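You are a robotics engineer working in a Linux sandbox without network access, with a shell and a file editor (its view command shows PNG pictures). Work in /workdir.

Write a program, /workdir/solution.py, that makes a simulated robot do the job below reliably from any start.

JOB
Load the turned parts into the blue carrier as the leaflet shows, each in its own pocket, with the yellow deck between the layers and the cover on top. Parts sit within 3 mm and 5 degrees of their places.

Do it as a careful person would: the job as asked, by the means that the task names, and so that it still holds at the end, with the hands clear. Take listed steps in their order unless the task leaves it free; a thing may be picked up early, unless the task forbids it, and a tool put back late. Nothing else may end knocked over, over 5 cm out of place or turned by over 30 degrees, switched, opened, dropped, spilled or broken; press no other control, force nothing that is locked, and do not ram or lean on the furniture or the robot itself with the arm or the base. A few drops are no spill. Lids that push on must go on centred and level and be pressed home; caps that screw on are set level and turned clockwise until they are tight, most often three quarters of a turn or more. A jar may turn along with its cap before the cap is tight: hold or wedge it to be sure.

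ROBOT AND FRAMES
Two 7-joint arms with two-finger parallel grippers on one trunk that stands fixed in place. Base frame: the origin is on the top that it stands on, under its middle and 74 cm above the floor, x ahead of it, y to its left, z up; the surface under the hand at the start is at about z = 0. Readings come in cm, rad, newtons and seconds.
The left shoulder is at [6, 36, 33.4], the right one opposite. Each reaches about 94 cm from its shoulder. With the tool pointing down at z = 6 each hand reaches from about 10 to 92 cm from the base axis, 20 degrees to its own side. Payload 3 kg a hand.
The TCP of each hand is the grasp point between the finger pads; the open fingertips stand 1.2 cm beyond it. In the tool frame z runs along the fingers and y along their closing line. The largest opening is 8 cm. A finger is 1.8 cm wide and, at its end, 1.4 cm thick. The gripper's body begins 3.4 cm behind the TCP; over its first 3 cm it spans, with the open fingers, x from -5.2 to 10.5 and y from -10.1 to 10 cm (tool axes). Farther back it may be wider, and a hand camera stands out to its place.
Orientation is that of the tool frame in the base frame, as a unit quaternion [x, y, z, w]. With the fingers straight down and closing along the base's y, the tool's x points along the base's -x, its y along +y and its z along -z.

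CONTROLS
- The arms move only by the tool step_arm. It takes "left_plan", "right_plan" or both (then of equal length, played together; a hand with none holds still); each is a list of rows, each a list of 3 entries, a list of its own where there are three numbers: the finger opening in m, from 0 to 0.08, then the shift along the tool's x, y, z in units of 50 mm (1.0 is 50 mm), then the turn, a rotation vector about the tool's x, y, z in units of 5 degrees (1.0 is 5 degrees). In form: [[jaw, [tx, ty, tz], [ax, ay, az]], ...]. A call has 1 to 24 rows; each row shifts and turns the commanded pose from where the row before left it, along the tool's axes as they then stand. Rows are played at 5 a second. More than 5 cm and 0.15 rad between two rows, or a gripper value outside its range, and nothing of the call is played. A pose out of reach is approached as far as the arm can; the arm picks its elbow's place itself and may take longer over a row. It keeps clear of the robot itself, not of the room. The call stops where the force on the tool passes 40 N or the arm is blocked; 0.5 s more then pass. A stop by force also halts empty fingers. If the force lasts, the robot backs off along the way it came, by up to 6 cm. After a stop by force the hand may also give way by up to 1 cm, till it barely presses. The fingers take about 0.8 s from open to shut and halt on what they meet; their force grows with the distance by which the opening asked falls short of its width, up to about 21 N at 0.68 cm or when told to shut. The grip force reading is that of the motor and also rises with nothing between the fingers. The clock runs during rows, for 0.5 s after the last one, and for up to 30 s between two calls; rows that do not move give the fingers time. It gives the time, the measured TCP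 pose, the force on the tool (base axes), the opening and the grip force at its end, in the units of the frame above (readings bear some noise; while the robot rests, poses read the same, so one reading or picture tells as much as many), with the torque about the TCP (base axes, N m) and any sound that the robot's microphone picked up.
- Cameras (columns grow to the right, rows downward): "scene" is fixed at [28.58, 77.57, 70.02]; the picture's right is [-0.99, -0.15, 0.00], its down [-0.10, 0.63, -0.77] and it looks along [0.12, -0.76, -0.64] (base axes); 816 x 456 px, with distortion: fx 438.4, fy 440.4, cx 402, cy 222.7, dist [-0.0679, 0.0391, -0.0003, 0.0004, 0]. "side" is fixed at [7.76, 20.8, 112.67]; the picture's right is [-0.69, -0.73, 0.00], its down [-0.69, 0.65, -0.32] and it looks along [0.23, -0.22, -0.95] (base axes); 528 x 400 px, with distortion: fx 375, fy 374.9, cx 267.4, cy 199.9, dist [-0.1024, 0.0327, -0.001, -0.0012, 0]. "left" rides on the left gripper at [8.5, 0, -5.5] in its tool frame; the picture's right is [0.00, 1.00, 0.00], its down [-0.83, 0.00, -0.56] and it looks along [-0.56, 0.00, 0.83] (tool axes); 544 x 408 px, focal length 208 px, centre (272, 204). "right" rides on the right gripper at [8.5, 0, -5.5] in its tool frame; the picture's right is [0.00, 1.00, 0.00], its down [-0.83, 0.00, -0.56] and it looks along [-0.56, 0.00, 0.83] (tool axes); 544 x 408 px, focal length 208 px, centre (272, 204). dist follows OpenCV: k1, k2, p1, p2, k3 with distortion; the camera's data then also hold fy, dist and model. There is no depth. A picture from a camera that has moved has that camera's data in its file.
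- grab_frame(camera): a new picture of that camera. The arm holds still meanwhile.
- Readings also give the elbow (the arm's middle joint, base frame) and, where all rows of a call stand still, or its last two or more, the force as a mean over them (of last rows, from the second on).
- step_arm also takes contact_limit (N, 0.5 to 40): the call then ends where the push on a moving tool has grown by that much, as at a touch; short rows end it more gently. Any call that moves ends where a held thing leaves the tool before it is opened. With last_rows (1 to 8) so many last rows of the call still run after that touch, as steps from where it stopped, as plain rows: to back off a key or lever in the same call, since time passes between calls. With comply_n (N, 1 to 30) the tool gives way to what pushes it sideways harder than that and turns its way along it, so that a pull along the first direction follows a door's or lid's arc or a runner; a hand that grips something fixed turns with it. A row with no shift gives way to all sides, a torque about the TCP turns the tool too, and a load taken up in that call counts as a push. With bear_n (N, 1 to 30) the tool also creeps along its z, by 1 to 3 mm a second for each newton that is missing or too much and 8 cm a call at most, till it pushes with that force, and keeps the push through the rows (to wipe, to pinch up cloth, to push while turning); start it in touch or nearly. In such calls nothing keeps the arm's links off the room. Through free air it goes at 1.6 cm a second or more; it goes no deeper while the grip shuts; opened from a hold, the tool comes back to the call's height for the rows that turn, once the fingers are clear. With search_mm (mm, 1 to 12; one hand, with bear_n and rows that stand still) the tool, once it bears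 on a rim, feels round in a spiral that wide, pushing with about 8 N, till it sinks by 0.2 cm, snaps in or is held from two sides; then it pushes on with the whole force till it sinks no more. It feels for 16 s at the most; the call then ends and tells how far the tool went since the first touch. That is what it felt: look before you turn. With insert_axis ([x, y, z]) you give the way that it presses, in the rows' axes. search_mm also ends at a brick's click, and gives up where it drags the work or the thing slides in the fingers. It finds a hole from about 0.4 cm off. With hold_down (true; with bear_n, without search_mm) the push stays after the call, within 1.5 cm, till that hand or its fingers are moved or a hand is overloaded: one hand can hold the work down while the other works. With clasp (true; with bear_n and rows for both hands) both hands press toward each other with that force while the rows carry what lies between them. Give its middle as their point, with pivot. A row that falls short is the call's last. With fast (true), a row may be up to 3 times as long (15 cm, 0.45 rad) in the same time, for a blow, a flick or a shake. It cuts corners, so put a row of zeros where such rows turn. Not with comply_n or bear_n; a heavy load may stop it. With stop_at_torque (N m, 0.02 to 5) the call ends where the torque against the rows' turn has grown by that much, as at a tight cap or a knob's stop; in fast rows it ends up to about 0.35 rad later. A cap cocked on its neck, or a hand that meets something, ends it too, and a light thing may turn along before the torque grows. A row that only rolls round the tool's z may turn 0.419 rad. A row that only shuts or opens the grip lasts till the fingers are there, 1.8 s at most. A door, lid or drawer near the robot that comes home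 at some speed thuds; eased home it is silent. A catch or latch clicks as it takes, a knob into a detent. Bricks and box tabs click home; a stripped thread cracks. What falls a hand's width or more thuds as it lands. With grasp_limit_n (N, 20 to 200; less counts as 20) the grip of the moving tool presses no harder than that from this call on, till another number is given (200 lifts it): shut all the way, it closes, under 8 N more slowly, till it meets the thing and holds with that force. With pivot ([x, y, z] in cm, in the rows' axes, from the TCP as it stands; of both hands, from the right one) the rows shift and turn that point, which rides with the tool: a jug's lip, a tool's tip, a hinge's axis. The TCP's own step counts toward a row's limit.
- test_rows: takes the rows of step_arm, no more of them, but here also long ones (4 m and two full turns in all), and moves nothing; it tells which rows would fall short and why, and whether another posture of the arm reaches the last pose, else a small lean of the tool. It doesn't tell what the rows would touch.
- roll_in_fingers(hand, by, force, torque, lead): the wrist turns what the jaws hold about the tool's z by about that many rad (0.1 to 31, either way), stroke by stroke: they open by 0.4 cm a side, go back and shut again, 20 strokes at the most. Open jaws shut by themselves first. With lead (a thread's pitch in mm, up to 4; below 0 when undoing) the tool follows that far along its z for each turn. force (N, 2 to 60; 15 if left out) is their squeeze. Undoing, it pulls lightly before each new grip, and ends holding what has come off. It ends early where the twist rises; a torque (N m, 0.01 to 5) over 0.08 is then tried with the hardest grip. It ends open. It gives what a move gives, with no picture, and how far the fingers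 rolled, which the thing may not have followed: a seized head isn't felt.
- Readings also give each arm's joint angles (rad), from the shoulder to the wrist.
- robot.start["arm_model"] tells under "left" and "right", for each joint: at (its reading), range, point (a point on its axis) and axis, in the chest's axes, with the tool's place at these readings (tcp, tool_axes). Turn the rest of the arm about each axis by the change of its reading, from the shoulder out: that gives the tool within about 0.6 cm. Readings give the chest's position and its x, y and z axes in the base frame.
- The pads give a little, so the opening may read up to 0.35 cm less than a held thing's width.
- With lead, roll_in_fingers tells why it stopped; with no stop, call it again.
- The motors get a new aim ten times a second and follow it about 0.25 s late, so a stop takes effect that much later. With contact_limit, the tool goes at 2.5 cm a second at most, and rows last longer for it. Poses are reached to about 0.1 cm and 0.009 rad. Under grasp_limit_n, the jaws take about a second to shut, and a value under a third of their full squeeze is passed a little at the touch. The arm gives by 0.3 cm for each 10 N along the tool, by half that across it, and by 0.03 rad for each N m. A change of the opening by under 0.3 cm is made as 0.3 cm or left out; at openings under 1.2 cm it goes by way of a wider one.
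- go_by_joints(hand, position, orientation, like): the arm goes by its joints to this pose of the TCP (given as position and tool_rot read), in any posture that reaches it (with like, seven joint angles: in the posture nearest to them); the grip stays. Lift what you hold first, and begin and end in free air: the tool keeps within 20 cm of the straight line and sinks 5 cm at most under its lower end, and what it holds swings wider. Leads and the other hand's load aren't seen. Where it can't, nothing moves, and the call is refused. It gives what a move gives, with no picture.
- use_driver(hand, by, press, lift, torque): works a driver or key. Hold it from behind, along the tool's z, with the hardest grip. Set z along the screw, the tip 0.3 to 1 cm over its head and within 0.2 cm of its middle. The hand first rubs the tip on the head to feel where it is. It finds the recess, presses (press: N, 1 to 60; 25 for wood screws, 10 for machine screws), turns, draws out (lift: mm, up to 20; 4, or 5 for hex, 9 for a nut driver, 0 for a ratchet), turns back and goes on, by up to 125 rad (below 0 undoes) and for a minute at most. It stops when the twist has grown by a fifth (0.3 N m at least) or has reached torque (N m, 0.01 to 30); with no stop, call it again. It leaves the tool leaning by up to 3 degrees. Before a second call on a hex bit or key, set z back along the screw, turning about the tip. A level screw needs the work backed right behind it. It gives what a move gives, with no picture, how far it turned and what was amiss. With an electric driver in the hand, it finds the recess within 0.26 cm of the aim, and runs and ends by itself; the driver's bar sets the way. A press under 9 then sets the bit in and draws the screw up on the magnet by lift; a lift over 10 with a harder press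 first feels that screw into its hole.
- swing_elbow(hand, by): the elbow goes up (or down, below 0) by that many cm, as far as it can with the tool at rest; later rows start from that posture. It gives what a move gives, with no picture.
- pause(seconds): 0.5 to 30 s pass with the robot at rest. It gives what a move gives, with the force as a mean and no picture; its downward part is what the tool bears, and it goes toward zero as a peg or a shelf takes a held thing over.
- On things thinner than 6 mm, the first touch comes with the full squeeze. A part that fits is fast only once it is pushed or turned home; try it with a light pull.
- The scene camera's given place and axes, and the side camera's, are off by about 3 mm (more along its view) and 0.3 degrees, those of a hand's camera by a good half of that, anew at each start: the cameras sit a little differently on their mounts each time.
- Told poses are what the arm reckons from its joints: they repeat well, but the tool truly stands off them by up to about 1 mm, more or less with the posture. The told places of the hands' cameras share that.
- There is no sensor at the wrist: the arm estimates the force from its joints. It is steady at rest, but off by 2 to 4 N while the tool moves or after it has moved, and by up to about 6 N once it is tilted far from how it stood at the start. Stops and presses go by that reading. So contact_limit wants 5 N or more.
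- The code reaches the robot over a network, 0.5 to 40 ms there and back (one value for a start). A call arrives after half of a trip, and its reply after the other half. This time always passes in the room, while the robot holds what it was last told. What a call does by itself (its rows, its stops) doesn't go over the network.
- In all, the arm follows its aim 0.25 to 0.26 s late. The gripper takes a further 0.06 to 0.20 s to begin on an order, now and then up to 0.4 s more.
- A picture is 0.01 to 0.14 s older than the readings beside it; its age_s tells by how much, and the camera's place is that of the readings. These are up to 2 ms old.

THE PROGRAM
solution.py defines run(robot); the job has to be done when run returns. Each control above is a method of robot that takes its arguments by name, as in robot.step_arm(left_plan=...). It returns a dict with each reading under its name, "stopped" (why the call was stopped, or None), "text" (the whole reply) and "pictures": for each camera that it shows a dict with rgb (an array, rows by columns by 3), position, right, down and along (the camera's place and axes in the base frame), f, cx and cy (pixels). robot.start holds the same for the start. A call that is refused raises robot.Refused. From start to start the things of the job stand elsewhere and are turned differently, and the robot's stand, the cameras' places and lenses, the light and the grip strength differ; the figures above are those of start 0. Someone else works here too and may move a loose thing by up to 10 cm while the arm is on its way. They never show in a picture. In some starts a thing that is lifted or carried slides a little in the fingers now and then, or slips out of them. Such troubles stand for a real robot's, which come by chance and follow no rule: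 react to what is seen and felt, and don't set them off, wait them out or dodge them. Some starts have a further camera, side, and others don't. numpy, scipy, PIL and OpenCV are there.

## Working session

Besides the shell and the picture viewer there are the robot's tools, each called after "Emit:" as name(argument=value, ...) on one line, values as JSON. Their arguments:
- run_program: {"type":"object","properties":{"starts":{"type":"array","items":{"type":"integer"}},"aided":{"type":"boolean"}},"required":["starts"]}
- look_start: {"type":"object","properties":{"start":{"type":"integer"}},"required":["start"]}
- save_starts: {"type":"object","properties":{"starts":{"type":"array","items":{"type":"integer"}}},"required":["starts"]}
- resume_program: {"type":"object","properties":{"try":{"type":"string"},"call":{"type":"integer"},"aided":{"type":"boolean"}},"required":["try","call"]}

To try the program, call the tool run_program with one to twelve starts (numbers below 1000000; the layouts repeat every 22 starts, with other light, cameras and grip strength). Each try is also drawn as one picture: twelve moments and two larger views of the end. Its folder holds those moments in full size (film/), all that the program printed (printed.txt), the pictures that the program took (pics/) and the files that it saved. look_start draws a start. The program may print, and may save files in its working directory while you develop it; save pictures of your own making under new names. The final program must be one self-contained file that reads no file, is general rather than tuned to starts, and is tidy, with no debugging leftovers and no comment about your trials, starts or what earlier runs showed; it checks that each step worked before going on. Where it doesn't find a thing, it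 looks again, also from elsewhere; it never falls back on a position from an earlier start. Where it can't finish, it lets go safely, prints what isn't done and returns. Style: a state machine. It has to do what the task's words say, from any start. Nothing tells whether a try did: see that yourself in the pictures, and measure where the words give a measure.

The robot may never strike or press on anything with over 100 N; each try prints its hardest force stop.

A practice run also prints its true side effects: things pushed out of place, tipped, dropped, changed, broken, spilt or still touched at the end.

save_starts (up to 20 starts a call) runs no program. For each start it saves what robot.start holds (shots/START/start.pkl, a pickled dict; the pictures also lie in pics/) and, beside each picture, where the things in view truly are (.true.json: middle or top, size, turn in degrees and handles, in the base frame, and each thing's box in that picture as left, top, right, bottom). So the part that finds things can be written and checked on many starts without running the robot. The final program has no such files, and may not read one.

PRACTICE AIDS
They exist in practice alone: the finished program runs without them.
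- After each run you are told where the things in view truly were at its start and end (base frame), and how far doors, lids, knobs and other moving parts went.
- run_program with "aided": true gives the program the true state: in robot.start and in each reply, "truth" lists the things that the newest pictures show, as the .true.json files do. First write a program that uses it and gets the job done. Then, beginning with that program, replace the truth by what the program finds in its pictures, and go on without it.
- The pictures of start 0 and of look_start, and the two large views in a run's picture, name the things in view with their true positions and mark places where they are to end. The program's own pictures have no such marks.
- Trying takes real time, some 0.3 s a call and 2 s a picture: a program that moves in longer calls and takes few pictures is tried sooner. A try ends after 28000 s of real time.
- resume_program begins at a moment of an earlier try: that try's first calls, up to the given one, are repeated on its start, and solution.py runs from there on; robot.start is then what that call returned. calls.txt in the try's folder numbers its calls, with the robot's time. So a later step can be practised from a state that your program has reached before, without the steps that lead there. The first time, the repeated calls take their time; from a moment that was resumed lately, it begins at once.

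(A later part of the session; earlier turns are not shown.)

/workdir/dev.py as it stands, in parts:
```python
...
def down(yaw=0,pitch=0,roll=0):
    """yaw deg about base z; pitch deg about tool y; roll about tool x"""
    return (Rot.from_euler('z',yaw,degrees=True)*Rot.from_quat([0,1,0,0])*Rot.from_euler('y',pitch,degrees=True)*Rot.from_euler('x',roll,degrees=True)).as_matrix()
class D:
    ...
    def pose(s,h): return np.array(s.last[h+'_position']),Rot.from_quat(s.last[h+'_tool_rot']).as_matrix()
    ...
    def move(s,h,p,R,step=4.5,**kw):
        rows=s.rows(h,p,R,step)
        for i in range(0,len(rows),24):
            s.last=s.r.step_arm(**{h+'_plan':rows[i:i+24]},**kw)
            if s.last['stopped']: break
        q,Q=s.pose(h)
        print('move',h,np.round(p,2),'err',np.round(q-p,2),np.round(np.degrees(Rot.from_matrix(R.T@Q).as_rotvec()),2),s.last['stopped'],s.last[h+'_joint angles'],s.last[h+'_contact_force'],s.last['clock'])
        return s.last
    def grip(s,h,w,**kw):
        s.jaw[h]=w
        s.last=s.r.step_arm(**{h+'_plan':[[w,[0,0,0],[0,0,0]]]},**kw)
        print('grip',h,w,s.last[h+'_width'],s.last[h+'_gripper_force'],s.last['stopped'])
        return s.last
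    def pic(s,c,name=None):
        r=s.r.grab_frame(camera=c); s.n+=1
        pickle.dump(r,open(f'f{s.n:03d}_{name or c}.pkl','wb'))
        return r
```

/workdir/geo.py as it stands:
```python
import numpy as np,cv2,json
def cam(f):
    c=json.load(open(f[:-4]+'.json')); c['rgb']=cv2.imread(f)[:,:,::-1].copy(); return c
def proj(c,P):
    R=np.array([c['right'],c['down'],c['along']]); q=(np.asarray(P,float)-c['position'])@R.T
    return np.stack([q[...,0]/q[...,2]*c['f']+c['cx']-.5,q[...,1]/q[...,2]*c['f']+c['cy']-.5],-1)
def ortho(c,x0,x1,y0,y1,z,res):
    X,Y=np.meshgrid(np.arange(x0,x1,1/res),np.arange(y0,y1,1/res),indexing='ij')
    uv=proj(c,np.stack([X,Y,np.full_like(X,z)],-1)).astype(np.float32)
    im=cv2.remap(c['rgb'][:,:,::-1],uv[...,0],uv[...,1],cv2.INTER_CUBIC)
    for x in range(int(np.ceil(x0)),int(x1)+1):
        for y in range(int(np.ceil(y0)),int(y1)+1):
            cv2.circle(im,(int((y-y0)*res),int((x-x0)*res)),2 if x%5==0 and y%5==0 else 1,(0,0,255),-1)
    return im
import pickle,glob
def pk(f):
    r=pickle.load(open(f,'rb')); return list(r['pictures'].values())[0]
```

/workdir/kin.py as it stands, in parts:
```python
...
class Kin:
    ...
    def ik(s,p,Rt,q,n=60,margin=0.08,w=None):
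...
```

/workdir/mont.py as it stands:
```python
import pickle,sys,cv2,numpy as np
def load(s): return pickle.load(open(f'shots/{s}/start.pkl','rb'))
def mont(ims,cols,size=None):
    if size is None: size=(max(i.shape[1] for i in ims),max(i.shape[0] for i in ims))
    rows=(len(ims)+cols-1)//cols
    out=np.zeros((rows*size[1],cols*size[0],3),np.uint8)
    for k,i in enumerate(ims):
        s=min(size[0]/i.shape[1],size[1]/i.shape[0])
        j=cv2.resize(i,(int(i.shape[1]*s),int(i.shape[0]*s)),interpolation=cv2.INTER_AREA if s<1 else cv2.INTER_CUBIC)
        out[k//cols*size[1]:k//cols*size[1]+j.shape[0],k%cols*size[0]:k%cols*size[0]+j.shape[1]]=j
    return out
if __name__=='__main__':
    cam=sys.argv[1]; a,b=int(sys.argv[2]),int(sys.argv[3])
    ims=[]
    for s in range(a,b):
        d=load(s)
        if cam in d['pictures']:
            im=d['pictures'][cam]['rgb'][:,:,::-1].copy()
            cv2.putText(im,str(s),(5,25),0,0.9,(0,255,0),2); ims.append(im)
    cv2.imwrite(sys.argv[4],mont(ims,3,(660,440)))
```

```bash
cd /workdir; sed -E 's/\[(-?[0-9.]+, ){6}-?[0-9.]+\]//; s/move right//; s/ +/ /g' runs/005_start0/printed.txt | grep -v -E '^(left_|chest|\.\.\.|right_(elbow|joint))' | cut -c1-200
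```

```text
move left [40 45 35] err [-0.07 -0.07 0.02] [ 0.11 -0.34 0.11] None [0.4, 2.0, 2.2] 1.8
 [ 50.2 -49.75 12. ] err [ 0.05 -0.06 -0.01] [ 0. 0. -0.11] None [0.2, 0.1, 2.0] 4.0
 [ 50.2 -49.75 12. ] err [ 0.07 -0.01 0.01] [ 0.11 0. -0.11] None [0.4, 0.2, 2.1] 4.8
 [ 50.2 -49.75 12. ] err [-0.05 0.07 0. ] [ 0.11 0. -0.11] None [-1.3, -0.1, 1.7] 5.5
 [ 50.2 -49.75 12. ] err [-0.02 -0.03 0. ] [0.11 0. 0.34] None [-1.2, 0.0, 1.6] 6.2
[50.18, -49.78, 12.0] [0.003, 1.0, -0.001, 0.0] [-1.1, 0.1, 1.4]
[50.18, -49.78, 12.0] [0.003, 1.0, -0.001, 0.0] [-1.0, 0.2, 1.3]
[50.18, -49.78, 12.0] [0.003, 1.0, -0.001, 0.0] [-1.2, 0.2, 1.4]
[50.18, -49.78, 12.0] [0.003, 1.0, -0.001, 0.0] [-1.1, 0.2, 1.4]
[50.18, -49.78, 12.0] [0.003, 1.0, -0.001, 0.0] [-1.3, 0.1, 1.3]
[50.07, -49.79, 12.02] [0.003, 1.0, -0.001, 0.0] [-0.8, 1.0, 2.0]
[50.07, -49.79, 12.02] [0.003, 1.0, -0.001, 0.0] [-0.8, 0.9, 2.1]
 [ 50.2 -49.75 3.8 ] err [0.04 0.04 0.01] [ 0. 0.11 -0.11] None [0.1, -0.1, 2.6] 13.4
grip right 0 4.71 20.7 None
 [ 50.2 -49.75 19. ] err [-0.05 0.04 0.01] [ 0.23 -0.23 -0.11] None [-0.3, -0.8, -1.2] 16.6
clock: 17.7
right_position: [50.15, -49.72, 19.03]
right_tool_rot: [-0.001, 1.0, -0.003, 0.002]
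right_contact_force: [-0.1, 0.1, -0.8]
right_mean force: [0.1, 0.01, -0.93]
right_moment: [-0.2, 0.09, -0.2]
right_width: 4.71
right_gripper_force: 20.5
 [ 35.4 -10.04 19. ] err [0.02 0.03 0.07] [ 0.11 0. -0.11] None [-1.0, -1.3, -1.3] 20.2
 [ 35.4 -10.04 6.6 ] err [0.08 0.05 0.03] [ 0. 0. -0.11] None [-1.1, -0.1, 0.4] 22.2
offset (0, 0)
 [ 35.4 -10.04 6.6 ] err [-0.06 0.03 0. ] [0. 0. 0.34] None [-2.2, 0.9, 0.1] 22.9
 [ 35.4 -10.04 6.6 ] err [ 0.03 -0.07 0.05] [ 0. 0.11 -0.11] None [-1.5, 0.7, -0.5] 23.7
 truth [35.6, -10.1, 5.3] 0 -170.0
 [ 35.4 -10.04 4. ] err [0.09 0.04 0.95] [ 0. 0.11 -0.11] stopped in row 9 (right hand): the force on the tool changed by as much as was asked; the commanded pose now lies on the row's line, as far al
 truth [35.6, -10.0, 3.6] 0 -170.0
 truth [31.5, -10.0, 6.1] 0 -90.0
 [ 35.49 -10. 6.6 ] err [-0.07 -0.04 0. ] [-0. 0. 0.11] None [-1.2, -0.4, 0.0] 26.9
offset (0.1, 0)
 [ 35.5 -10.04 6.6 ] err [0.01 0.04 0.01] [ 0. 0.11 -0.11] None [-1.8, 0.0, -1.4] 27.7
 [ 35.5 -10.04 6.6 ] err [-0.01 0.05 -0.05] [-0.11 -0.46 -0.11] None [-2.2, -0.3, -1.4] 28.4
 truth [35.6, -10.0, 5.2] 1 -170.0
 [ 35.5 -10.04 4. ] err [-0.06 -0.01 1.88] [-0.11 -0.46 -0.11] stopped in row 5 (right hand): the force on the tool changed by as much as was asked; the commanded pose now lies on the row's line, as f
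 truth [35.6, -10.1, 4.6] 0 -170.0
 truth [31.5, -10.0, 6.1] 0 -90.0
 [ 35.44 -10.05 6.6 ] err [ 0.05 -0.01 0.08] [0. 0.46 0.57] None [-0.4, 0.2, -2.4] 30.8
offset (-0.1, 0)
 [ 35.3 -10.04 6.6 ] err [ 0. 0.04 -0.07] [ 0. 0. -0.11] None [0.2, -1.3, -0.9] 31.5
 [ 35.3 -10.04 6.6 ] err [0.06 0. 0.04] [-0.11 0. 0. ] None [-0.2, -0.7, -0.6] 32.2
 truth [35.5, -10.0, 5.3] 0 -170.0
 [ 35.3 -10.04 4. ] err [0. 0.01 0.91] [-0.11 0. -0.11] stopped in row 9 (right hand): the force on the tool changed by as much as was asked; the commanded pose now lies on the row's line, as far alon
 truth [35.4, -10.0, 3.6] 0 -170.0
 truth [31.5, -10.0, 6.1] 0 -90.0
 [ 35.3 -10.03 6.6 ] err [-0.05 -0.12 -0.03] [0.11 0.11 0.11] None [-1.7, 0.0, -1.7] 35.6
offset (0, 0.1)
 [35.4 -9.94 6.6 ] err [-0.01 0.04 0.02] [-0.11 0. -0.11] None [-2.3, -0.6, -2.1] 36.3
 [35.4 -9.94 6.6 ] err [0. 0.04 0.03] [-0.11 0. -0.11] None [-2.4, -0.6, -1.9] 37.0
 truth [35.5, -9.9, 5.3] 0 -170.0
 [35.4 -9.94 4. ] err [0.02 0.02 1.84] [-0.11 0. 0. ] stopped in row 5 (right hand): the force on the tool changed by as much as was asked; the commanded pose now lies on the row's line, as far along 
 truth [35.5, -9.9, 4.5] 0 -170.0
 truth [31.5, -10.0, 6.1] 0 -90.0
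 [35.42 -9.92 6.6 ] err [-0.04 -0.04 -0.05] [0. 0. 0.] None [-0.1, 0.5, -1.0] 39.4
offset (0, -0.1)
 [ 35.4 -10.14 6.6 ] err [-0.01 0.09 0.03] [ 0.34 0. -0.11] None [-0.9, 0.5, -1.3] 40.1
 [ 35.4 -10.14 6.6 ] err [ 0.01 -0.04 0.07] [-0.23 -0.46 -0.11] None [-2.1, 1.1, 0.7] 40.8
 truth [35.6, -10.2, 5.4] 1 -170.0
 [ 35.4 -10.14 4. ] err [0.01 0.06 0.92] [-0.11 0.11 0. ] stopped in row 9 (right hand): the force on the tool changed by as much as was asked; the commanded pose now lies on the row's line, as far al
 truth [35.5, -10.1, 3.6] 0 -170.0
 truth [31.5, -10.0, 6.1] 0 -90.0
 [ 35.41 -10.08 6.6 ] err [ 0.06 -0.14 0.02] [ 0.11 -0. 0. ] None [0.7, 0.4, -1.1] 44.1
offset (0.17, 0)
 [ 35.57 -10.04 6.6 ] err [-0.04 0.07 -0.04] [0. 0.11 0. ] None [-1.2, -0.6, -1.0] 44.9
 [ 35.57 -10.04 6.6 ] err [-0.02 -0.04 -0.02] [-0.11 0.11 0. ] None [-1.4, 0.4, -0.5] 45.6
 truth [35.7, -10.1, 5.3] 0 -170.0
 [ 35.57 -10.04 4. ] err [-0.03 0.04 2.02] [-0.11 0.11 0. ] stopped in row 4 (right hand): the force on the tool changed by as much as was asked; the commanded pose now lies on the row's line, as far 
 truth [35.7, -10.0, 4.7] 0 -170.0
 truth [31.5, -10.0, 6.1] 0 -90.0
 [ 35.54 -10. 6.6 ] err [ 0.04 -0.07 0.05] [0. 0. 0.] None [-1.8, 1.0, -0.3] 47.8
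offset (-0.17, 0)
 [ 35.23 -10.04 6.6 ] err [0.03 0.03 0.01] [ 0.34 -0.46 0. ] None [-1.2, 1.7, 1.2] 48.5
 [ 35.23 -10.04 6.6 ] err [-0.03 0. 0. ] [-0.11 0.11 0.11] None [-1.2, 0.0, -0.1] 49.2
 truth [35.3, -10.1, 5.3] 0 -170.0
 [ 35.23 -10.04 4. ] err [0.05 0.01 0.91] [-0.11 0.11 0. ] stopped in row 10 (right hand): the force on the tool changed by as much as was asked; the commanded pose now lies on the row's line, as far 
 truth [35.4, -10.0, 3.6] 0 -170.0
 truth [31.5, -10.0, 6.1] 0 -90.0
 [ 35.28 -10.03 6.6 ] err [-0.12 -0.05 -0.04] [0.11 0.11 0.11] None [-2.5, 0.0, -1.6] 52.6
offset (0, 0.17)
 [35.4 -9.87 6.6 ] err [ 0.02 0.02 -0.01] [0. 0.11 0. ] None [-1.3, -0.8, -1.1] 53.4
 [35.4 -9.87 6.6 ] err [-0.01 0.03 0.06] [-0.11 -0.46 -0.11] None [-1.9, -1.1, -1.4] 54.1
 truth [35.5, -9.8, 5.3] 1 -169.0
 [35.4 -9.87 4. ] err [ 0.03 -0.02 1.88] [-0.11 -0.34 0. ] stopped in row 5 (right hand): the force on the tool changed by as much as was asked; the commanded pose now lies on the row's line, as far a
 truth [35.6, -9.9, 4.6] 1 -170.0
 truth [31.5, -10.0, 6.1] 0 -90.0
 [35.43 -9.89 6.6 ] err [0.01 0. 0. ] [0. 0.46 0.23] None [-2.1, 0.7, -1.4] 56.4
offset (0, -0.17)
 [ 35.4 -10.21 6.6 ] err [-0.02 0.04 0.06] [-0.23 0.11 0. ] None [-0.4, 2.8, -3.2] 57.1
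 [ 35.4 -10.21 6.6 ] err [-0.04 0.05 -0.03] [ 0.34 0. -0.46] None [-2.0, 1.8, -1.6] 57.8
 truth [35.5, -10.2, 5.3] 1 -169.0
 [ 35.4 -10.21 4. ] err [-0.04 0.07 1.82] [ 0.23 -0.34 0. ] stopped in row 6 (right hand): the force on the tool changed by as much as was asked; the commanded pose now lies on the row's line, as far 
 truth [35.5, -10.1, 4.5] 1 -169.0
 truth [31.5, -10.0, 6.1] 0 -90.0
 [ 35.36 -10.14 6.6 ] err [ 0.02 -0.13 -0.02] [ 0.11 -0.11 0.11] None [-1.8, 0.6, -2.4] 60.2
offset (0.25, 0)
 [ 35.65 -10.04 6.6 ] err [ 0.03 -0.02 0.05] [-0.11 0.11 0.11] None [-1.8, -0.2, -0.5] 61.0
 [ 35.65 -10.04 6.6 ] err [-0.03 0.1 0. ] [-0.11 0.11 -0.34] None [-0.8, -1.1, -0.2] 61.7
 truth [35.8, -9.9, 5.3] 1 -169.0
 [ 35.65 -10.04 4. ] err [-0.08 0.12 2.01] [-0.11 0. -0.23] stopped in row 5 (right hand): the force on the tool changed by as much as was asked; the commanded pose now lies on the row's line, as far 
 truth [35.7, -9.9, 4.7] 1 -169.0
 truth [31.5, -10.0, 6.1] 0 -90.0
 [35.57 -9.92 6.6 ] err [ 0.1 -0.14 0. ] [0. 0. 0.] None [-0.2, 1.3, -2.1] 64.0
offset (0, 0.25)
 [35.4 -9.79 6.6 ] err [-0.06 0.05 0.05] [ 0.34 -0.11 0.23] None [-0.2, 0.0, 0.3] 64.7
 [35.4 -9.79 6.6 ] err [ 0.03 0.04 -0.01] [-0.34 0. 0.11] None [-1.1, 0.5, -1.1] 65.4
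 truth [35.6, -9.8, 5.3] 1 -170.0
 [35.4 -9.79 4. ] err [0. 0.04 2. ] [-0.34 0. 0.11] stopped in row 4 (right hand): the force on the tool changed by as much as was asked; the commanded pose now lies on the row's line, as far along as
 truth [35.5, -9.8, 4.7] 1 -170.0
 truth [31.5, -10.0, 6.1] 0 -90.0
 [35.4 -9.75 6.6 ] err [ 0. -0.04 0. ] [0. 0. 0.] None [-0.4, 1.2, -0.8] 67.5
offset (0, 0)
 [ 35.4 -10.04 6.6 ] err [0.01 0.05 0.01] [ 0.23 0. -0.46] None [0.2, 0.5, -0.7] 68.3
 [ 35.4 -10.04 6.6 ] err [ 0.03 -0.07 -0.05] [0.23 0. 0.11] None [-0.5, 1.1, 0.6] 69.0
 truth [35.6, -10.1, 5.2] 1 -170.0
 [ 35.4 -10.04 4. ] err [0.04 0.03 0.92] [-0.23 0.11 0.11] stopped in row 10 (right hand): the force on the tool changed by as much as was asked; the commanded pose now lies on the row's line, as far 
 truth [35.6, -10.0, 3.6] 0 -169.0
 truth [31.5, -10.0, 6.1] 0 -90.0
 [ 35.44 -10.01 6.6 ] err [ 0.01 -0.06 -0.07] [0. 0.11 0. ] None [-1.7, 1.3, -2.5] 72.4
 [ 35.4 -10.04 4. ] err [0.05 0.01 0.93] [-0.23 0.11 0.11] stopped in row 9 (right hand): the force on the tool changed by as much as was asked; the commanded pose now lies on the row's line, as far a
clock: 74.8
right_position: [35.45, -10.03, 4.93]
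right_tool_rot: [0.001, 1.0, 0.002, -0.001]
right_contact_force: [-0.2, 0.3, 0.1]
right_moment: [-0.2, -0.02, 0.11]
right_width: 4.71
right_gripper_force: 21.0
right joints allow a turn about the tool's z of: [2.269, -5.236]
stopped in row 9 (right hand): the force on the tool changed by as much as was asked; the commanded pose now lies on the row's line, as far along as the tool got
grip right 0.06 6.0 0.1 None
 [ 35.4 -10.04 19. ] err [-0.11 0.03 -0.06] [ 0.11 -0.34 0.23] None [-0.7, -0.4, 0.4] 77.1
 [49.02 6.35 19. ] err [-0.11 0.14 -0.09] [-0.4 0.1 -0.66] None [-0.4, -0.2, 1.8] 79.8
grip right 0.04 3.99 0.1 None
 [49.02 6.35 2.9 ] err [ 0.07 0.06 -0.03] [-0.08 0.08 -0.18] None [-1.2, -0.7, 5.0] 83.3
 [49.02 6.35 2.9 ] err [ 0.05 0.05 -0.03] [ 0.01 0.16 -0.18] None [-1.3, -1.0, 4.9] 84.0
grip right 0 1.2 21.4 None
 [49.02 6.35 17. ] err [ 0.03 -0.02 -0.04] [-0.16 0.01 -0.02] None [-1.2, 0.2, -2.8] 87.6
 truth [49.0, 6.4, 15.9] 0 -95.0
 [ 31.4 -10.05 17. ] err [ 0.03 -0.01 -0.02] [ 0.08 -0.24 0.17] None [0.9, 2.5, -2.7] 90.8
 [ 31.4 -10.05 15.6 ] err [-0.06 0.03 0.01] [0.08 0.24 0.17] None [-0.9, -0.5, -3.7] 91.5
 [ 31.4 -10.05 15.6 ] err [-0. 0.04 -0.02] [ 0. -0.32 -0.4 ] None [-1.1, -0.4, -2.1] 92.2
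 truth [31.4, -10.0, 14.5] 0 -90.0
 [ 31.4 -10.05 8. ] err [0.05 0.02 1.23] [-0.24 0.08 -0.07] stopped in row 18 (right hand): the force on the tool changed by as much as was asked; the commanded pose now lies on the row's line, as far
 truth [31.4, -10.0, 8.1] 0 -90.0
grip right 0.03 3.0 0.0 None
 truth [31.4, -10.0, 8.1] 0 -90.0
 [ 31.4 -10.05 19. ] err [-0.14 -0. -0.04] [-0.08 0.08 0.09] None [-2.0, 0.1, 0.1] 98.9
 [36.86 11.38 19. ] err [ 0.09 -0. -0.11] [ 0.23 -0.11 0.23] None [-0.5, -0.8, 1.9] 101.9
grip right 0.05 5.01 0.1 None
 [36.86 11.38 3.5 ] err [ 0.13 -0.06 0.36] [0.69 0. 0.11] None [-0.4, -2.4, 11.0] 105.2
 [36.86 11.38 3.5 ] err [ 0.12 -0.06 0.27] [ 0.69 0. -0.34] None [0.2, -3.8, 16.8] 106.0
grip right 0 1.92 20.5 None
 [36.86 11.38 19. ] err [-0.27 -0.21 -0.55] [-1.03 -0.46 0. ] None [-0.3, 0.8, -0.7] 108.5
 [ 35.4 -10.04 19. ] err [-0.08 -0.07 -0.08] [-0.46 0. 0.34] None [-0.6, 0.5, 1.8] 110.2
 [ 35.4 -10.04 12. ] err [0.03 0.05 0.05] [ 0.11 0.34 -0.34] None [-1.0, 0.8, 2.4] 111.5
 [ 35.4 -10.04 12. ] err [ 0. -0.07 0.02] [ 0. -0.23 0.23] None [-1.6, 2.0, 2.3] 112.2
 truth [35.4, -10.1, 10.1] 1 92.0
 [ 35.4 -10.04 9. ] err [0.09 0.09 1.37] [ 0. -0.34 0.23] stopped in row 10 (right hand): the force on the tool changed by as much as was asked; the commanded pose now lies on the row's line, as far a
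 truth [35.4, -10.0, 8.4] 2 92.0
 truth [31.5, -10.0, 8.1] 2 -90.0
grip right 0.04 4.02 0.1 None
 truth [35.4, -10.0, 8.5] 0 93.0
 truth [31.4, -10.0, 8.1] 0 -90.0
 [ 35.4 -10.04 19. ] err [-0.03 -0.04 0.03] [ 0. -0.23 -0.11] None [0.3, -0.2, 3.0] 116.8
 [ 49.26 -29.14 19. ] err [-0.02 -0.09 -0.06] [-0.12 0.23 0.2 ] None [-1.1, 0.8, 0.7] 118.8
grip right 0.06 6.0 0.1 None
 [ 49.26 -29.14 2.3 ] err [-0.02 0.02 -0.02] [ 0.34 -0.11 0.2 ] None [-1.2, -0.1, 3.5] 122.0
 [ 49.26 -29.14 2.3 ] err [ 0.05 -0.02 -0.01] [-0.23 -0.12 -0.49] None [0.1, -1.9, 2.5] 122.8
grip right 0 3.18 20.6 None
 [ 49.26 -29.14 17. ] err [-0.01 0.02 -0.01] [-0.11 -0. 0.2 ] None [-2.5, 0.0, -1.7] 126.5
 truth [49.3, -29.1, 16.2] 0 -90.0
 [ 31.4 -10.05 17. ] err [0.08 0.12 0.07] [-0. 0.11 0.09] None [0.0, -1.0, -0.2] 130.0
 [ 31.4 -10.05 15. ] err [-0. -0.02 0.03] [-0. 0.11 0.2 ] None [-1.4, 0.9, 1.0] 130.9
 [ 31.4 -10.05 15. ] err [-0. -0. -0.07] [-0. 0.11 -0.37] None [-1.7, -0.1, -0.1] 131.7
 truth [31.4, -10.1, 14.1] 0 -90.0
 [ 31.4 -10.05 11. ] err [0.05 0.01 1.78] [0. 0. 0.09] stopped in row 10 (right hand): the force on the tool changed by as much as was asked; the commanded pose now lies on the row's line, as far alon
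 truth [31.5, -10.0, 12.0] 0 -90.0
grip right 0.06 5.97 0.1 None
 truth [31.5, -10.0, 12.0] 0 -90.0
 [ 31.4 -10.05 25. ] err [-0.11 -0.03 0.04] [ 0. -0.11 0.2 ] None [-1.9, 1.2, 0.1] 137.4
```

```bash
cd /workdir; python3 - <<'E'
from geo import *
from mont import mont
fs=sorted(glob.glob('runs/005_start0/f*.pkl')); print([f[-12:] for f in fs])
ims=[pk(f)['rgb'][:,:,::-1] for f in fs]
cv2.imwrite('tmp/b.png',mont([ims[i] for i in(0,2,4,7,8,9,12,13,14,15,16,17)],3,(653,490)))
E
cat dev.py kin.py > solution.py; cat >> solution.py <<'E'
def run(robot):
    d=D(robot)
    d.move('left',[40,45,35],down())
    d.move('right',[42,-20,25],down())
    def st(v,n=1,**kw):
        r=robot.step_arm(right_plan=[[0.08,[x/5/n for x in v],[0,0,0]]]*n,**kw); print(v,n,kw,r['right_position'],r['right_tool_rot'],r['right_joint angles'],r['right_contact_force'],r['clock'])
    for i in range(6): st([0,0,.5])
    for i in range(6): st([0,0,.5],2,contact_limit=10)
    for i in range(6): st([0,0,.15])
    for i in range(4):
        st([0,0,-2]); st([0,0,2],4)
    for i in range(3):
        st([2,0,0]); st([-2,0,0],2)
    for i in range(8): st([0,0.04,0])
    for i in range(6): st([0,0.04,0.3*(-1)**i])
E
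```

```text
['f001_pre.pkl', '/f002_at.pkl', '003_held.pkl', '004_held.pkl', '005_held.pkl', '6_placed.pkl', '/f007_at.pkl', '008_held.pkl', '009_held.pkl', '010_held.pkl', '011_held.pkl', '2_placed.pkl', '013_held.pkl', '014_held.pkl', '5_placed.pkl', '016_held.pkl', '017_held.pkl', '8_placed.pkl']
```

View /workdir/tmp/b.png

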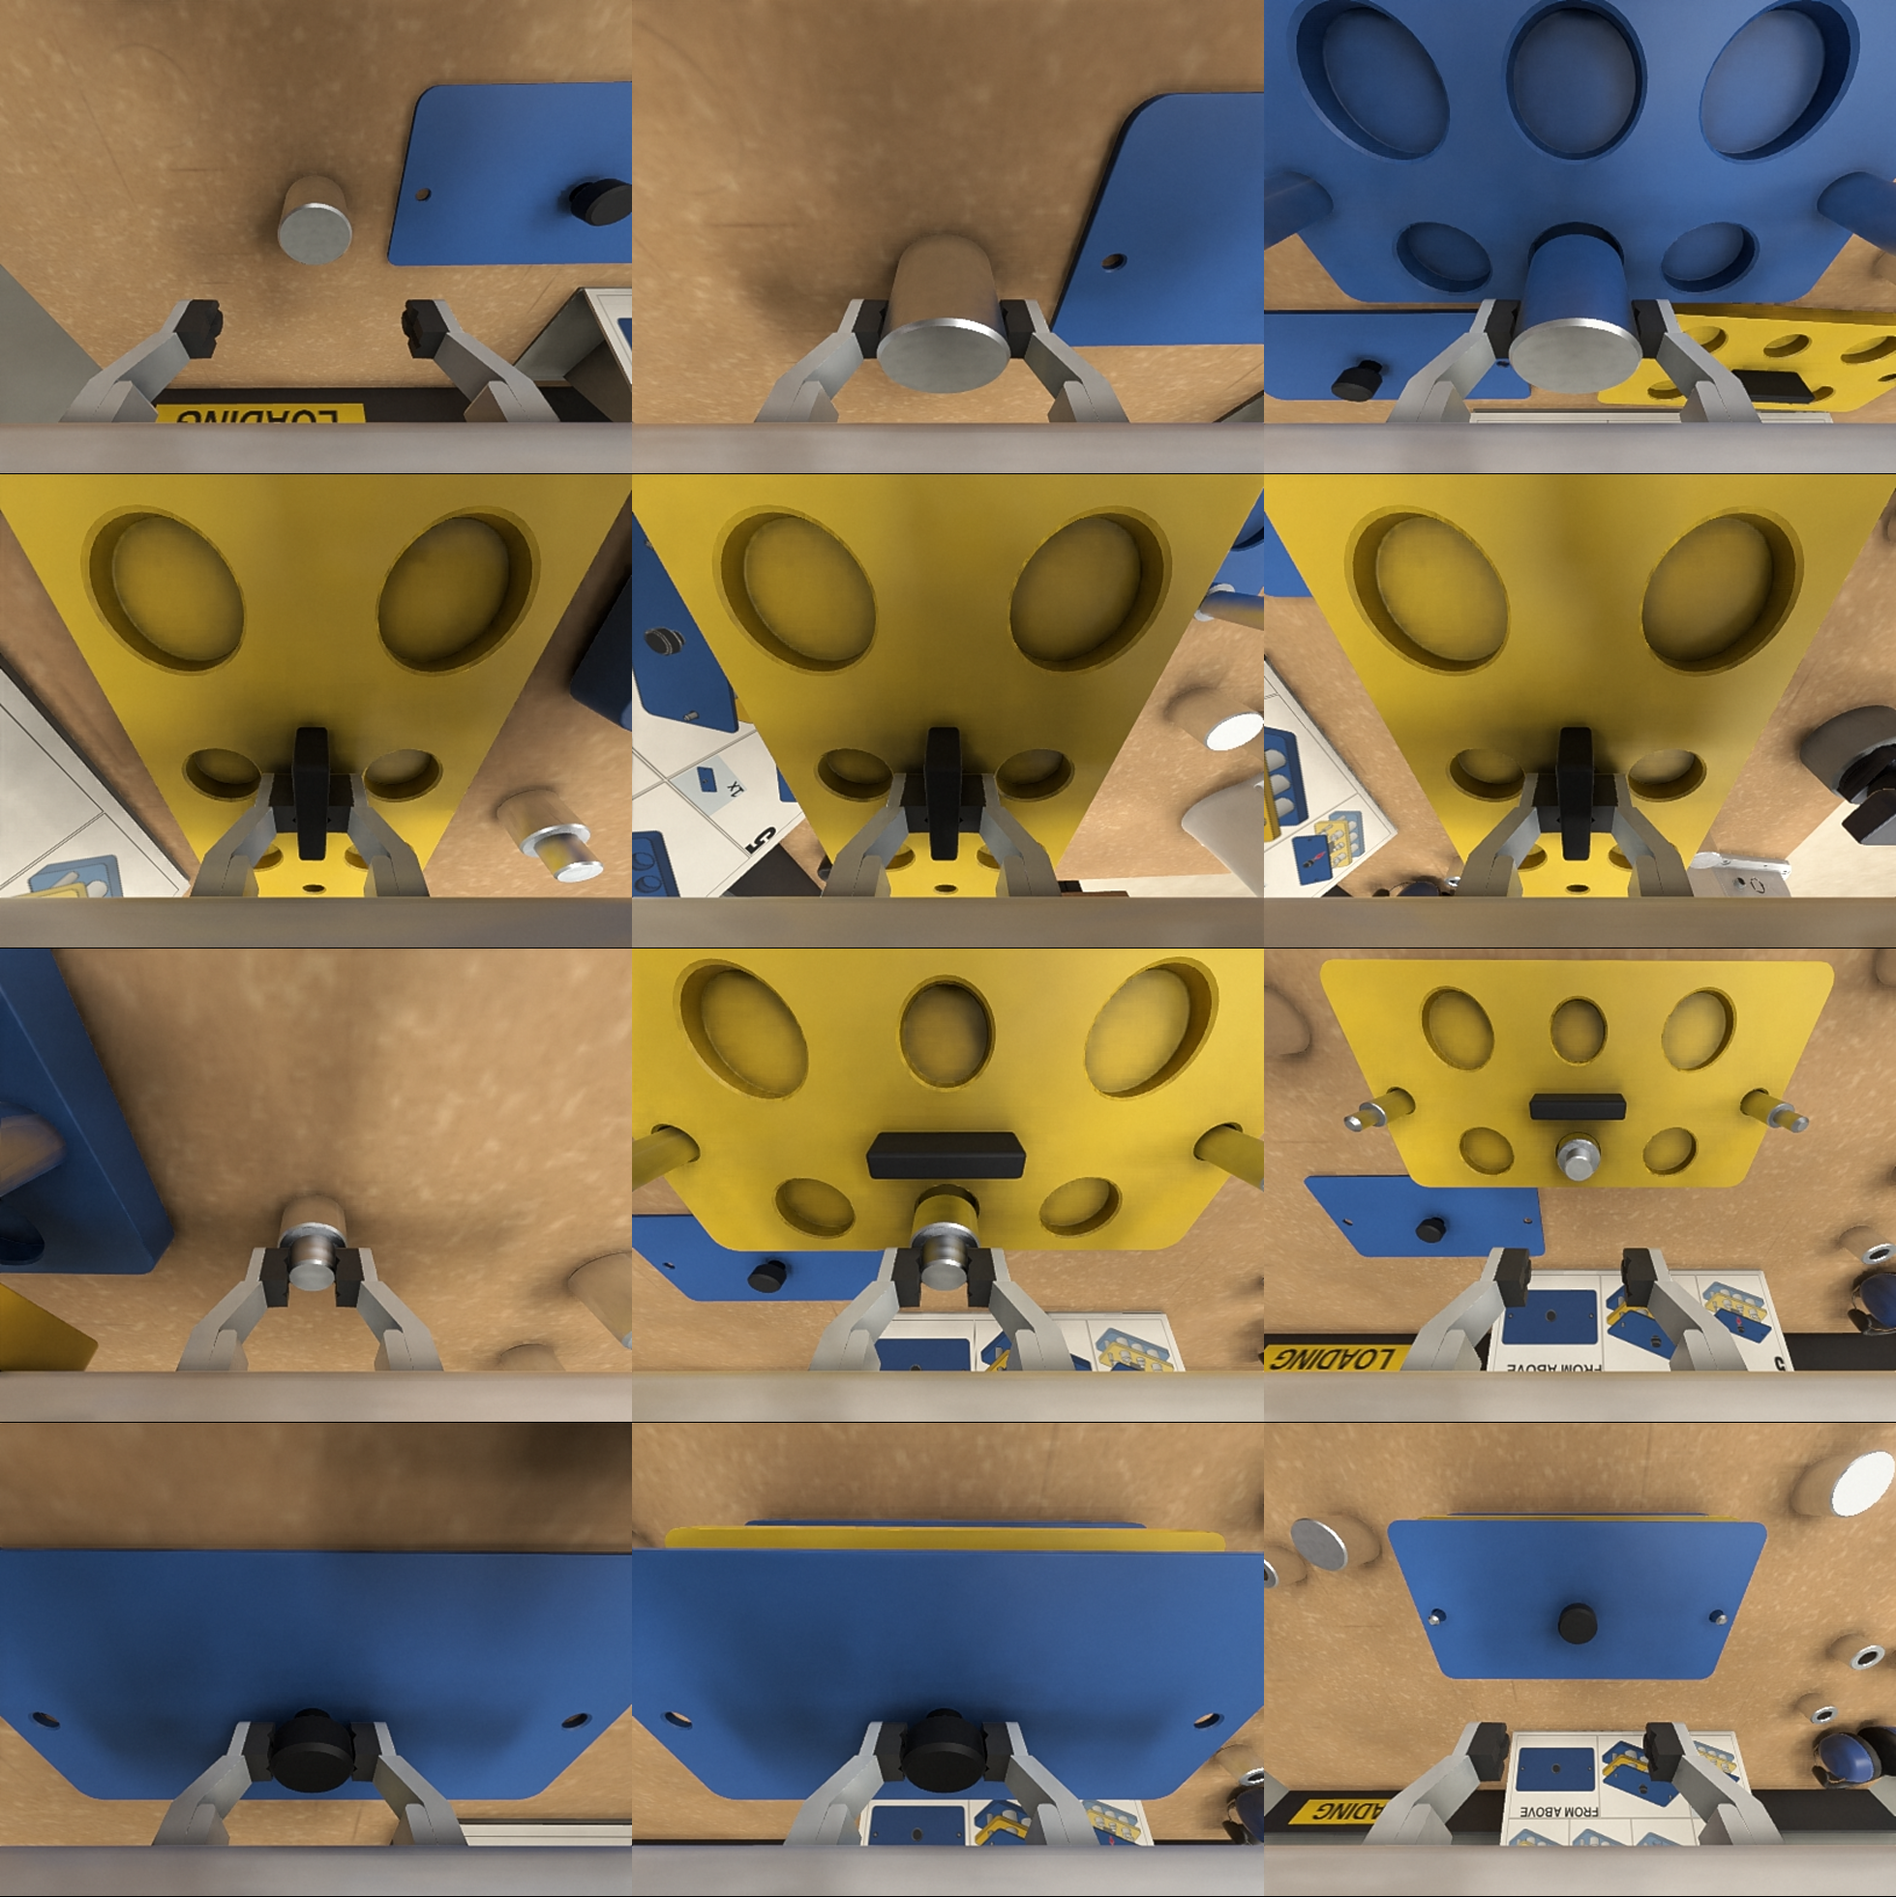

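Emit:
run_program(starts=[0], aided=true)

```text
start 0: the program ran to its end; ended at 41 s after 48 calls; force stops 0; side effects: none; picture: runs/006_start0/film.png
truly, at the start (base frame, cm): yellow middle deck middle [49.1, 6.4, 1.8], turned -95.0 degrees; blue carrier cover middle [49.4, -29.1, 1.5], turned -90.0 degrees; large turned spacer middle [42.3, 39.8, 2.5], turned -90.0 degrees; bored bush middle [41.1, 29.3, 1.8], turned -33.0 degrees; large turned spacer middle [13.3, 18.6, 2.5], turned -15.0 degrees; stepped spigot middle [36.9, 11.4, 1.8], turned 93.0 degrees; large turned spacer middle [22.1, 14.7, 2.5], turned -145.0 degrees; bored bush middle [16.0, -47.2, 1.8], turned 37.0 degrees; large turned spacer middle [50.3, -49.7, 2.5], turned -170.0 degrees; bored bush middle [52.4, 29.9, 1.8], turned -154.0 degrees; large turned spacer middle [26.8, -35.4, 2.5], turned 152.0 degrees; stepped spigot middle [8.4, -20.5, 1.8], turned 153.0 degrees; large turned spacer middle [34.4, -57.8, 2.5], turned -87.0 degrees; bored bush middle [29.5, -45.1, 1.8], turned -15.0 degrees; ear defenders middle [66.0, 44.0, 4.1], turned -70.0 degrees; leaflet middle [69.5, -1.5, 13.3], turned -90.0 degrees
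truly, at the end (base frame, cm): yellow middle deck middle [49.1, 6.4, 1.8], turned -95.0 degrees; blue carrier cover middle [49.4, -29.1, 1.5], turned -90.0 degrees; large turned spacer middle [42.3, 39.8, 2.5], turned -90.0 degrees; bored bush middle [41.1, 29.3, 1.8], turned -33.0 degrees; large turned spacer middle [13.3, 18.6, 2.5], turned -15.0 degrees; stepped spigot middle [36.9, 11.4, 1.8], turned 93.0 degrees; large turned spacer middle [22.1, 14.7, 2.5], turned -145.0 degrees; bored bush middle [16.0, -47.2, 1.8], turned 37.0 degrees; large turned spacer middle [50.3, -49.7, 2.5], turned -170.0 degrees; bored bush middle [52.4, 29.9, 1.8], turned -154.0 degrees; large turned spacer middle [26.8, -35.4, 2.5], turned 152.0 degrees; stepped spigot middle [8.4, -20.5, 1.8], turned 153.0 degrees; large turned spacer middle [34.4, -57.8, 2.5], turned -87.0 degrees; bored bush middle [29.5, -45.1, 1.8], turned -15.0 degrees; blue carrier base middle [31.5, -10.0, 6.1], turned -90.0 degrees; leaflet middle [69.5, -1.5, 13.3], turned -90.0 degrees
 1.0, -0.001, 0.001] [0.241, -0.244, 0.215, 2.791, 0.089, 0.59, 0.375] [-2.4, 0.0, 1.6] 28.2
[-2, 0, 0] 2 {} [42.02, -20.08, 18.04] [-0.001, 1.0, -0.001, 0.0] [0.222, -0.188, 0.206, 2.733, 0.066, 0.597, 0.367] [-0.7, -0.3, 1.2] 29.1
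[2, 0, 0] 1 {} [40.01, -20.06, 18.04] [-0.001, 1.0, -0.001, 0.002] [0.239, -0.244, 0.216, 2.791, 0.089, 0.59, 0.374] [0.6, -0.7, 1.6] 29.9
[-2, 0, 0] 2 {} [42.06, -20.05, 18.03] [-0.001, 1.0, -0.001, 0.0] [0.22, -0.187, 0.208, 2.731, 0.066, 0.595, 0.368] [0.9, -1.4, 1.6] 30.8
[0, 0.04, 0] 1 {} [42.05, -20.04, 18.05] [-0.001, 1.0, -0.001, 0.001] [0.22, -0.188, 0.208, 2.733, 0.066, 0.593, 0.368] [1.0, -1.4, 1.7] 31.5
[0, 0.04, 0] 1 {} [42.05, -20.04, 18.05] [-0.001, 1.0, -0.001, 0.001] [0.22, -0.188, 0.208, 2.733, 0.066, 0.593, 0.368] [1.2, -1.4, 1.8] 32.3
[0, 0.04, 0] 1 {} [42.02, -19.94, 18.16] [-0.001, 1.0, -0.001, 0.0] [0.222, -0.19, 0.209, 2.731, 0.066, 0.597, 0.37] [-0.3, -0.7, 1.0] 33.0
[0, 0.04, 0] 1 {} [42.02, -19.94, 18.15] [-0.001, 1.0, -0.001, 0.0] [0.222, -0.19, 0.209, 2.731, 0.066, 0.597, 0.37] [-0.3, -0.7, 1.1] 33.7
[0, 0.04, 0] 1 {} [42.01, -19.83, 18.14] [-0.001, 1.0, -0.001, 0.0] [0.223, -0.188, 0.211, 2.73, 0.066, 0.597, 0.374] [-0.9, -1.0, 1.8] 34.5
[0, 0.04, 0] 1 {} [42.01, -19.83, 18.14] [-0.001, 1.0, -0.001, 0.0] [0.223, -0.188, 0.211, 2.73, 0.066, 0.597, 0.374] [-0.8, -1.0, 1.8] 35.2
[0, 0.04, 0] 1 {} [42.01, -19.84, 18.14] [-0.001, 1.0, -0.001, 0.0] [0.223, -0.188, 0.211, 2.73, 0.066, 0.597, 0.374] [-0.8, -1.0, 1.8] 35.9
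[0, 0.04, 0] 1 {} [42.02, -19.73, 18.13] [-0.001, 1.0, -0.001, 0.0] [0.223, -0.188, 0.213, 2.73, 0.066, 0.597, 0.375] [-1.0, -0.4, 2.2] 36.7
[0, 0.04, 0.3] 1 {} [42.02, -19.72, 17.78] [-0.001, 1.0, -0.001, 0.0] [0.223, -0.178, 0.213, 2.731, 0.065, 0.586, 0.377] [-1.6, 1.5, 1.4] 37.4
[0, 0.04, -0.3] 1 {} [41.98, -19.61, 18.09] [-0.001, 1.0, -0.001, 0.0] [0.225, -0.185, 0.215, 2.728, 0.066, 0.595, 0.379] [-3.4, 0.7, 2.4] 38.1
[0, 0.04, 0.3] 1 {} [42.0, -19.61, 17.79] [-0.001, 1.0, -0.001, 0.0] [0.223, -0.176, 0.215, 2.73, 0.065, 0.586, 0.379] [-2.4, 0.5, 2.3] 38.9
[0, 0.04, -0.3] 1 {} [42.07, -19.63, 18.09] [-0.001, 1.0, -0.001, 0.0] [0.223, -0.183, 0.213, 2.726, 0.066, 0.597, 0.379] [-0.9, -0.5, 2.0] 39.6
[0, 0.04, 0.3] 1 {} [42.05, -19.48, 17.77] [-0.001, 1.0, -0.001, 0.0] [0.225, -0.175, 0.216, 2.726, 0.065, 0.586, 0.382] [-1.6, -0.1, 2.3] 40.3
[0, 0.04, -0.3] 1 {} [42.04, -19.49, 18.09] [-0.001, 1.0, -0.001, 0.0] [0.225, -0.183, 0.215, 2.726, 0.066, 0.595, 0.38] [-1.4, -0.9, -0.3] 41.1
```

```bash
cd /workdir; head -28 runs/006_start0/printed.txt | tail -27
```

```text
move right [ 42 -20  25] err [ 0.03 -0.06 -0.04] [ 0.11 -0.23  0.  ] None [0.236, -0.356, 0.187, 2.674, 0.084, 0.817, 0.354] [1.5, 1.2, 1.7] 3.1
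[0, 0, 0.5] 1 {} [42.05, -20.06, 24.51] [-0.001, 1.0, -0.001, 0.0] [0.236, -0.344, 0.187, 2.677, 0.084, 0.806, 0.353] [-0.1, 0.8, 2.9] 3.8
[0, 0, 0.5] 1 {} [42.05, -20.05, 23.94] [-0.001, 1.0, -0.001, 0.0] [0.236, -0.333, 0.188, 2.683, 0.084, 0.787, 0.353] [-2.0, 1.5, 3.6] 4.6
[0, 0, 0.5] 1 {} [42.07, -20.06, 23.49] [-0.001, 1.0, -0.001, 0.0] [0.234, -0.323, 0.188, 2.688, 0.082, 0.773, 0.354] [-1.5, -1.1, 4.9] 5.3
[0, 0, 0.5] 1 {} [42.04, -20.05, 22.92] [-0.001, 1.0, -0.001, 0.0] [0.234, -0.311, 0.19, 2.695, 0.082, 0.756, 0.354] [-0.7, 0.6, 2.4] 6.0
[0, 0, 0.5] 1 {} [42.06, -20.05, 22.53] [-0.001, 1.0, -0.001, 0.001] [0.234, -0.302, 0.192, 2.698, 0.08, 0.742, 0.356] [-1.7, 1.2, 2.2] 6.8
[0, 0, 0.5] 1 {} [42.04, -20.06, 21.97] [-0.001, 1.0, -0.001, 0.0] [0.232, -0.29, 0.194, 2.704, 0.08, 0.724, 0.356] [-1.4, 0.9, 2.1] 7.5
[0, 0, 0.5] 2 {'contact_limit': 10} [42.04, -20.04, 21.51] [-0.001, 1.0, -0.001, 0.0] [0.232, -0.278, 0.194, 2.707, 0.079, 0.709, 0.358] [-1.3, -1.4, 3.4] 8.4
[0, 0, 0.5] 2 {'contact_limit': 10} [42.06, -20.05, 21.01] [-0.001, 1.0, -0.001, 0.0] [0.23, -0.265, 0.195, 2.712, 0.077, 0.693, 0.36] [-0.4, -0.6, 2.9] 9.4
[0, 0, 0.5] 2 {'contact_limit': 10} [42.05, -20.04, 20.51] [-0.001, 1.0, -0.001, 0.0] [0.23, -0.253, 0.197, 2.716, 0.075, 0.675, 0.36] [0.7, 0.0, 3.2] 10.3
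[0, 0, 0.5] 2 {'contact_limit': 10} [42.03, -20.08, 19.99] [-0.001, 1.0, -0.001, 0.001] [0.229, -0.241, 0.199, 2.721, 0.073, 0.658, 0.361] [0.3, 0.0, 2.2] 11.2
[0, 0, 0.5] 2 {'contact_limit': 10} [42.01, -20.07, 19.46] [-0.001, 1.0, -0.001, 0.0] [0.229, -0.227, 0.199, 2.724, 0.072, 0.642, 0.363] [-0.2, -0.3, 1.3] 12.2
[0, 0, 0.5] 2 {'contact_limit': 10} [42.05, -20.04, 18.98] [-0.001, 1.0, -0.001, 0.001] [0.227, -0.213, 0.201, 2.728, 0.07, 0.625, 0.367] [-0.2, 0.4, 1.9] 13.1
[0, 0, 0.15] 1 {} [42.06, -20.07, 18.86] [-0.001, 1.0, -0.001, 0.0] [0.227, -0.211, 0.201, 2.728, 0.068, 0.621, 0.367] [0.1, 1.1, 2.9] 13.8
[0, 0, 0.15] 1 {} [42.03, -20.05, 18.72] [-0.001, 1.0, -0.001, 0.0] [0.227, -0.206, 0.201, 2.728, 0.068, 0.616, 0.367] [-1.9, 1.7, 2.8] 14.6
[0, 0, 0.15] 1 {} [42.08, -20.03, 18.58] [-0.001, 1.0, -0.001, 0.0] [0.225, -0.201, 0.202, 2.728, 0.066, 0.611, 0.368] [-1.8, -0.2, 3.5] 15.3
[0, 0, 0.15] 1 {} [42.09, -20.02, 18.39] [-0.001, 1.0, -0.001, 0.0] [0.225, -0.197, 0.202, 2.73, 0.066, 0.606, 0.368] [-1.3, -0.1, 2.6] 16.1
[0, 0, 0.15] 1 {} [42.0, -20.04, 18.28] [-0.001, 1.0, -0.001, 0.001] [0.225, -0.195, 0.202, 2.733, 0.066, 0.6, 0.368] [-0.4, 0.2, 3.4] 16.8
[0, 0, 0.15] 1 {} [42.05, -20.05, 18.05] [-0.001, 1.0, -0.001, 0.0] [0.225, -0.188, 0.202, 2.733, 0.065, 0.593, 0.37] [-1.3, -0.2, 2.3] 17.5
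[0, 0, -2] 1 {} [41.99, -20.08, 20.07] [-0.001, 1.0, -0.001, 0.001] [0.229, -0.244, 0.199, 2.721, 0.075, 0.661, 0.361] [-0.8, 0.0, 1.1] 18.2
[0, 0, 2] 4 {} [42.03, -20.03, 18.12] [-0.001, 1.0, -0.001, 0.0] [0.225, -0.19, 0.204, 2.731, 0.065, 0.597, 0.37] [-1.5, 0.9, 2.4] 19.6
[0, 0, -2] 1 {} [42.02, -20.06, 20.13] [-0.001, 1.0, -0.001, 0.001] [0.229, -0.244, 0.199, 2.721, 0.075, 0.661, 0.361] [-1.6, -0.5, 0.7] 20.3
[0, 0, 2] 4 {} [42.02, -20.01, 18.04] [-0.001, 1.0, -0.001, 0.0] [0.223, -0.187, 0.204, 2.731, 0.065, 0.593, 0.37] [-1.6, 1.4, 5.3] 21.6
[0, 0, -2] 1 {} [42.01, -20.06, 20.13] [-0.001, 1.0, -0.001, 0.001] [0.229, -0.246, 0.199, 2.721, 0.075, 0.661, 0.361] [-1.0, 0.8, 2.4] 22.4
[0, 0, 2] 4 {} [42.05, -20.01, 18.06] [-0.001, 1.0, -0.001, 0.0] [0.223, -0.188, 0.206, 2.731, 0.065, 0.593, 0.37] [0.2, -0.1, 3.1] 23.7
[0, 0, -2] 1 {} [42.0, -20.03, 20.06] [-0.001, 1.0, -0.001, 0.001] [0.229, -0.244, 0.201, 2.721, 0.077, 0.66, 0.361] [-0.6, 1.2, 1.6] 24.5
[0, 0, 2] 4 {} [42.03, -20.0, 18.08] [-0.001, 1.0, -0.001, 0.0] [0.223, -0.188, 0.206, 2.731, 0.066, 0.595, 0.37] [-1.4, 0.2, 3.3] 25.8
```

```bash
cd /workdir; cat dev.py kin.py > solution.py; cat >> solution.py <<'E'
def run(robot):
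    d=D(robot)
    K={h:Kin(robot.start,h) for h in('left','right')}
    out=open('log.txt','w')
    def go(h,p,R):
        k=K[h]; sg=1 if h=='right' else -1
        az=np.arctan2(p[1]+36*sg,p[0]-6)*sg
        yaw=np.arctan2(-R[0,1],R[1,1])*sg
        q7=(az-yaw+0.78+np.pi)%(2*np.pi)-np.pi-0.78
        q,e=k.ik(np.array(p),R,[az,0,0,2.3,0,0.84,q7],n=100)
        t=d.last['clock']
        try:
            d.last=robot.go_by_joints(hand=h,position=list(p),orientation=list(Rot.from_matrix(R).as_quat()),like=list(q[0]))
            P,Q=d.pose(h)
            print(h,np.round(p,1),'err',(P-p).round(2),np.degrees(Rot.from_matrix(R.T@Q).as_rotvec()).round(2),np.abs(q[0]-d.last[h+'_joint angles']).max().round(3),round(d.last['clock']-t,1),d.last['stopped'],file=out)
        except robot.Refused as x: print(h,p,q,e,x,file=out)
    for h,sg in(('left',-1),('right',1)):
        go(h,[6+40*np.cos(-.9),sg*(-36+40*np.sin(-.9)),33],down(-sg*52,30)); d.pic(h,'survey'+h)
    for h,sg in(('left',-1),('right',1)):
        for az,r,pt in((-5,47,25),(28,55,15),(60,40,30)):
            a=np.radians(az)
            go(h,[6+r*np.cos(a),sg*(-36+r*np.sin(a)),33],down(sg*az,pt)); d.pic(h,'survey'+h)
        t=[t for t in robot.grab_frame(camera=h)['truth'] if 'base' in t['name']]
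        if t:
          C=np.array(t[0]['centre'])
          az=np.degrees(np.arctan2(C[1]+36*sg,C[0]-6))
          for yaw,pitch,z,back in((az,30,24,1),(az-80,0,17,10),(az+80,0,17,10),(az,0,17,10)):
            R=down(yaw,pitch); off=R@[8.5,0,-5.5]; off[2]=0
            go(h,np.array([C[0],C[1],z])-off+down(yaw)@[back,0,0],R); d.pic(h,'cal'+h)
        go(h,[6+40*np.cos(-.9),sg*(-36+40*np.sin(-.9)),33],down(-sg*52,30))
    if abs(robot.start['left_position'][0]-60.34)<0.01:
        post=np.array([31.40-0.02,2.153,0])
        R=down(90)
        go('right',post+[0,3,16],R)
        for x,y in((0,0),(-2,0),(-2.6,0),(-3.2,0),(-3.8,0),(-4.5,0),(-5.3,0),(-2.6,5),(-3.3,5),(-4.5,5),(-3.3,-5),(-4.5,-5),(-4.5,9),(-4.5,-9),(0,9.5),(0,10.8),(2.6,0),(3.3,0),(5,0),(7,0),(8.5,0),(10,0),(11.2,0),(8.5,1.5),(8.5,2.3),(3.3,4),(4.5,4)):
            p=post-R@[x,y,0]
            d.move('right',p+[0,0,15],R)
            d.move('right',p+[0,0,10],R)
            r=d.move('right',p+[0,0,3.8],R,step=.4,contact_limit=6)
            print((x,y),'depth',round(12.13-r['right_position'][2],2),bool(r['stopped']),r['right_contact_force'],file=out)
            d.move('right',p+[0,0,15],R)
        d.grip('right',0)
        d.move('right',[21,-10,15],down(0,30)); d.move('right',[22,-10,2.2],down(0,30))
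        r=d.move('right',[24.5,-10,2.2],down(0,30),step=.2,contact_limit=20); print(r['right_position'],r['right_contact_force'],r['stopped'],file=out)
        d.move('right',[21,-10,2.2],down(0,30)); d.move('right',[25,-10,25],down(0,30))
        print([t for t in d.pic('right')['truth'] if 'base' in t['name']],file=out)
    out.close()
E
sed -i "s/        print('move'/        0 and print('move'/" solution.py
```

```text
(no output)
```

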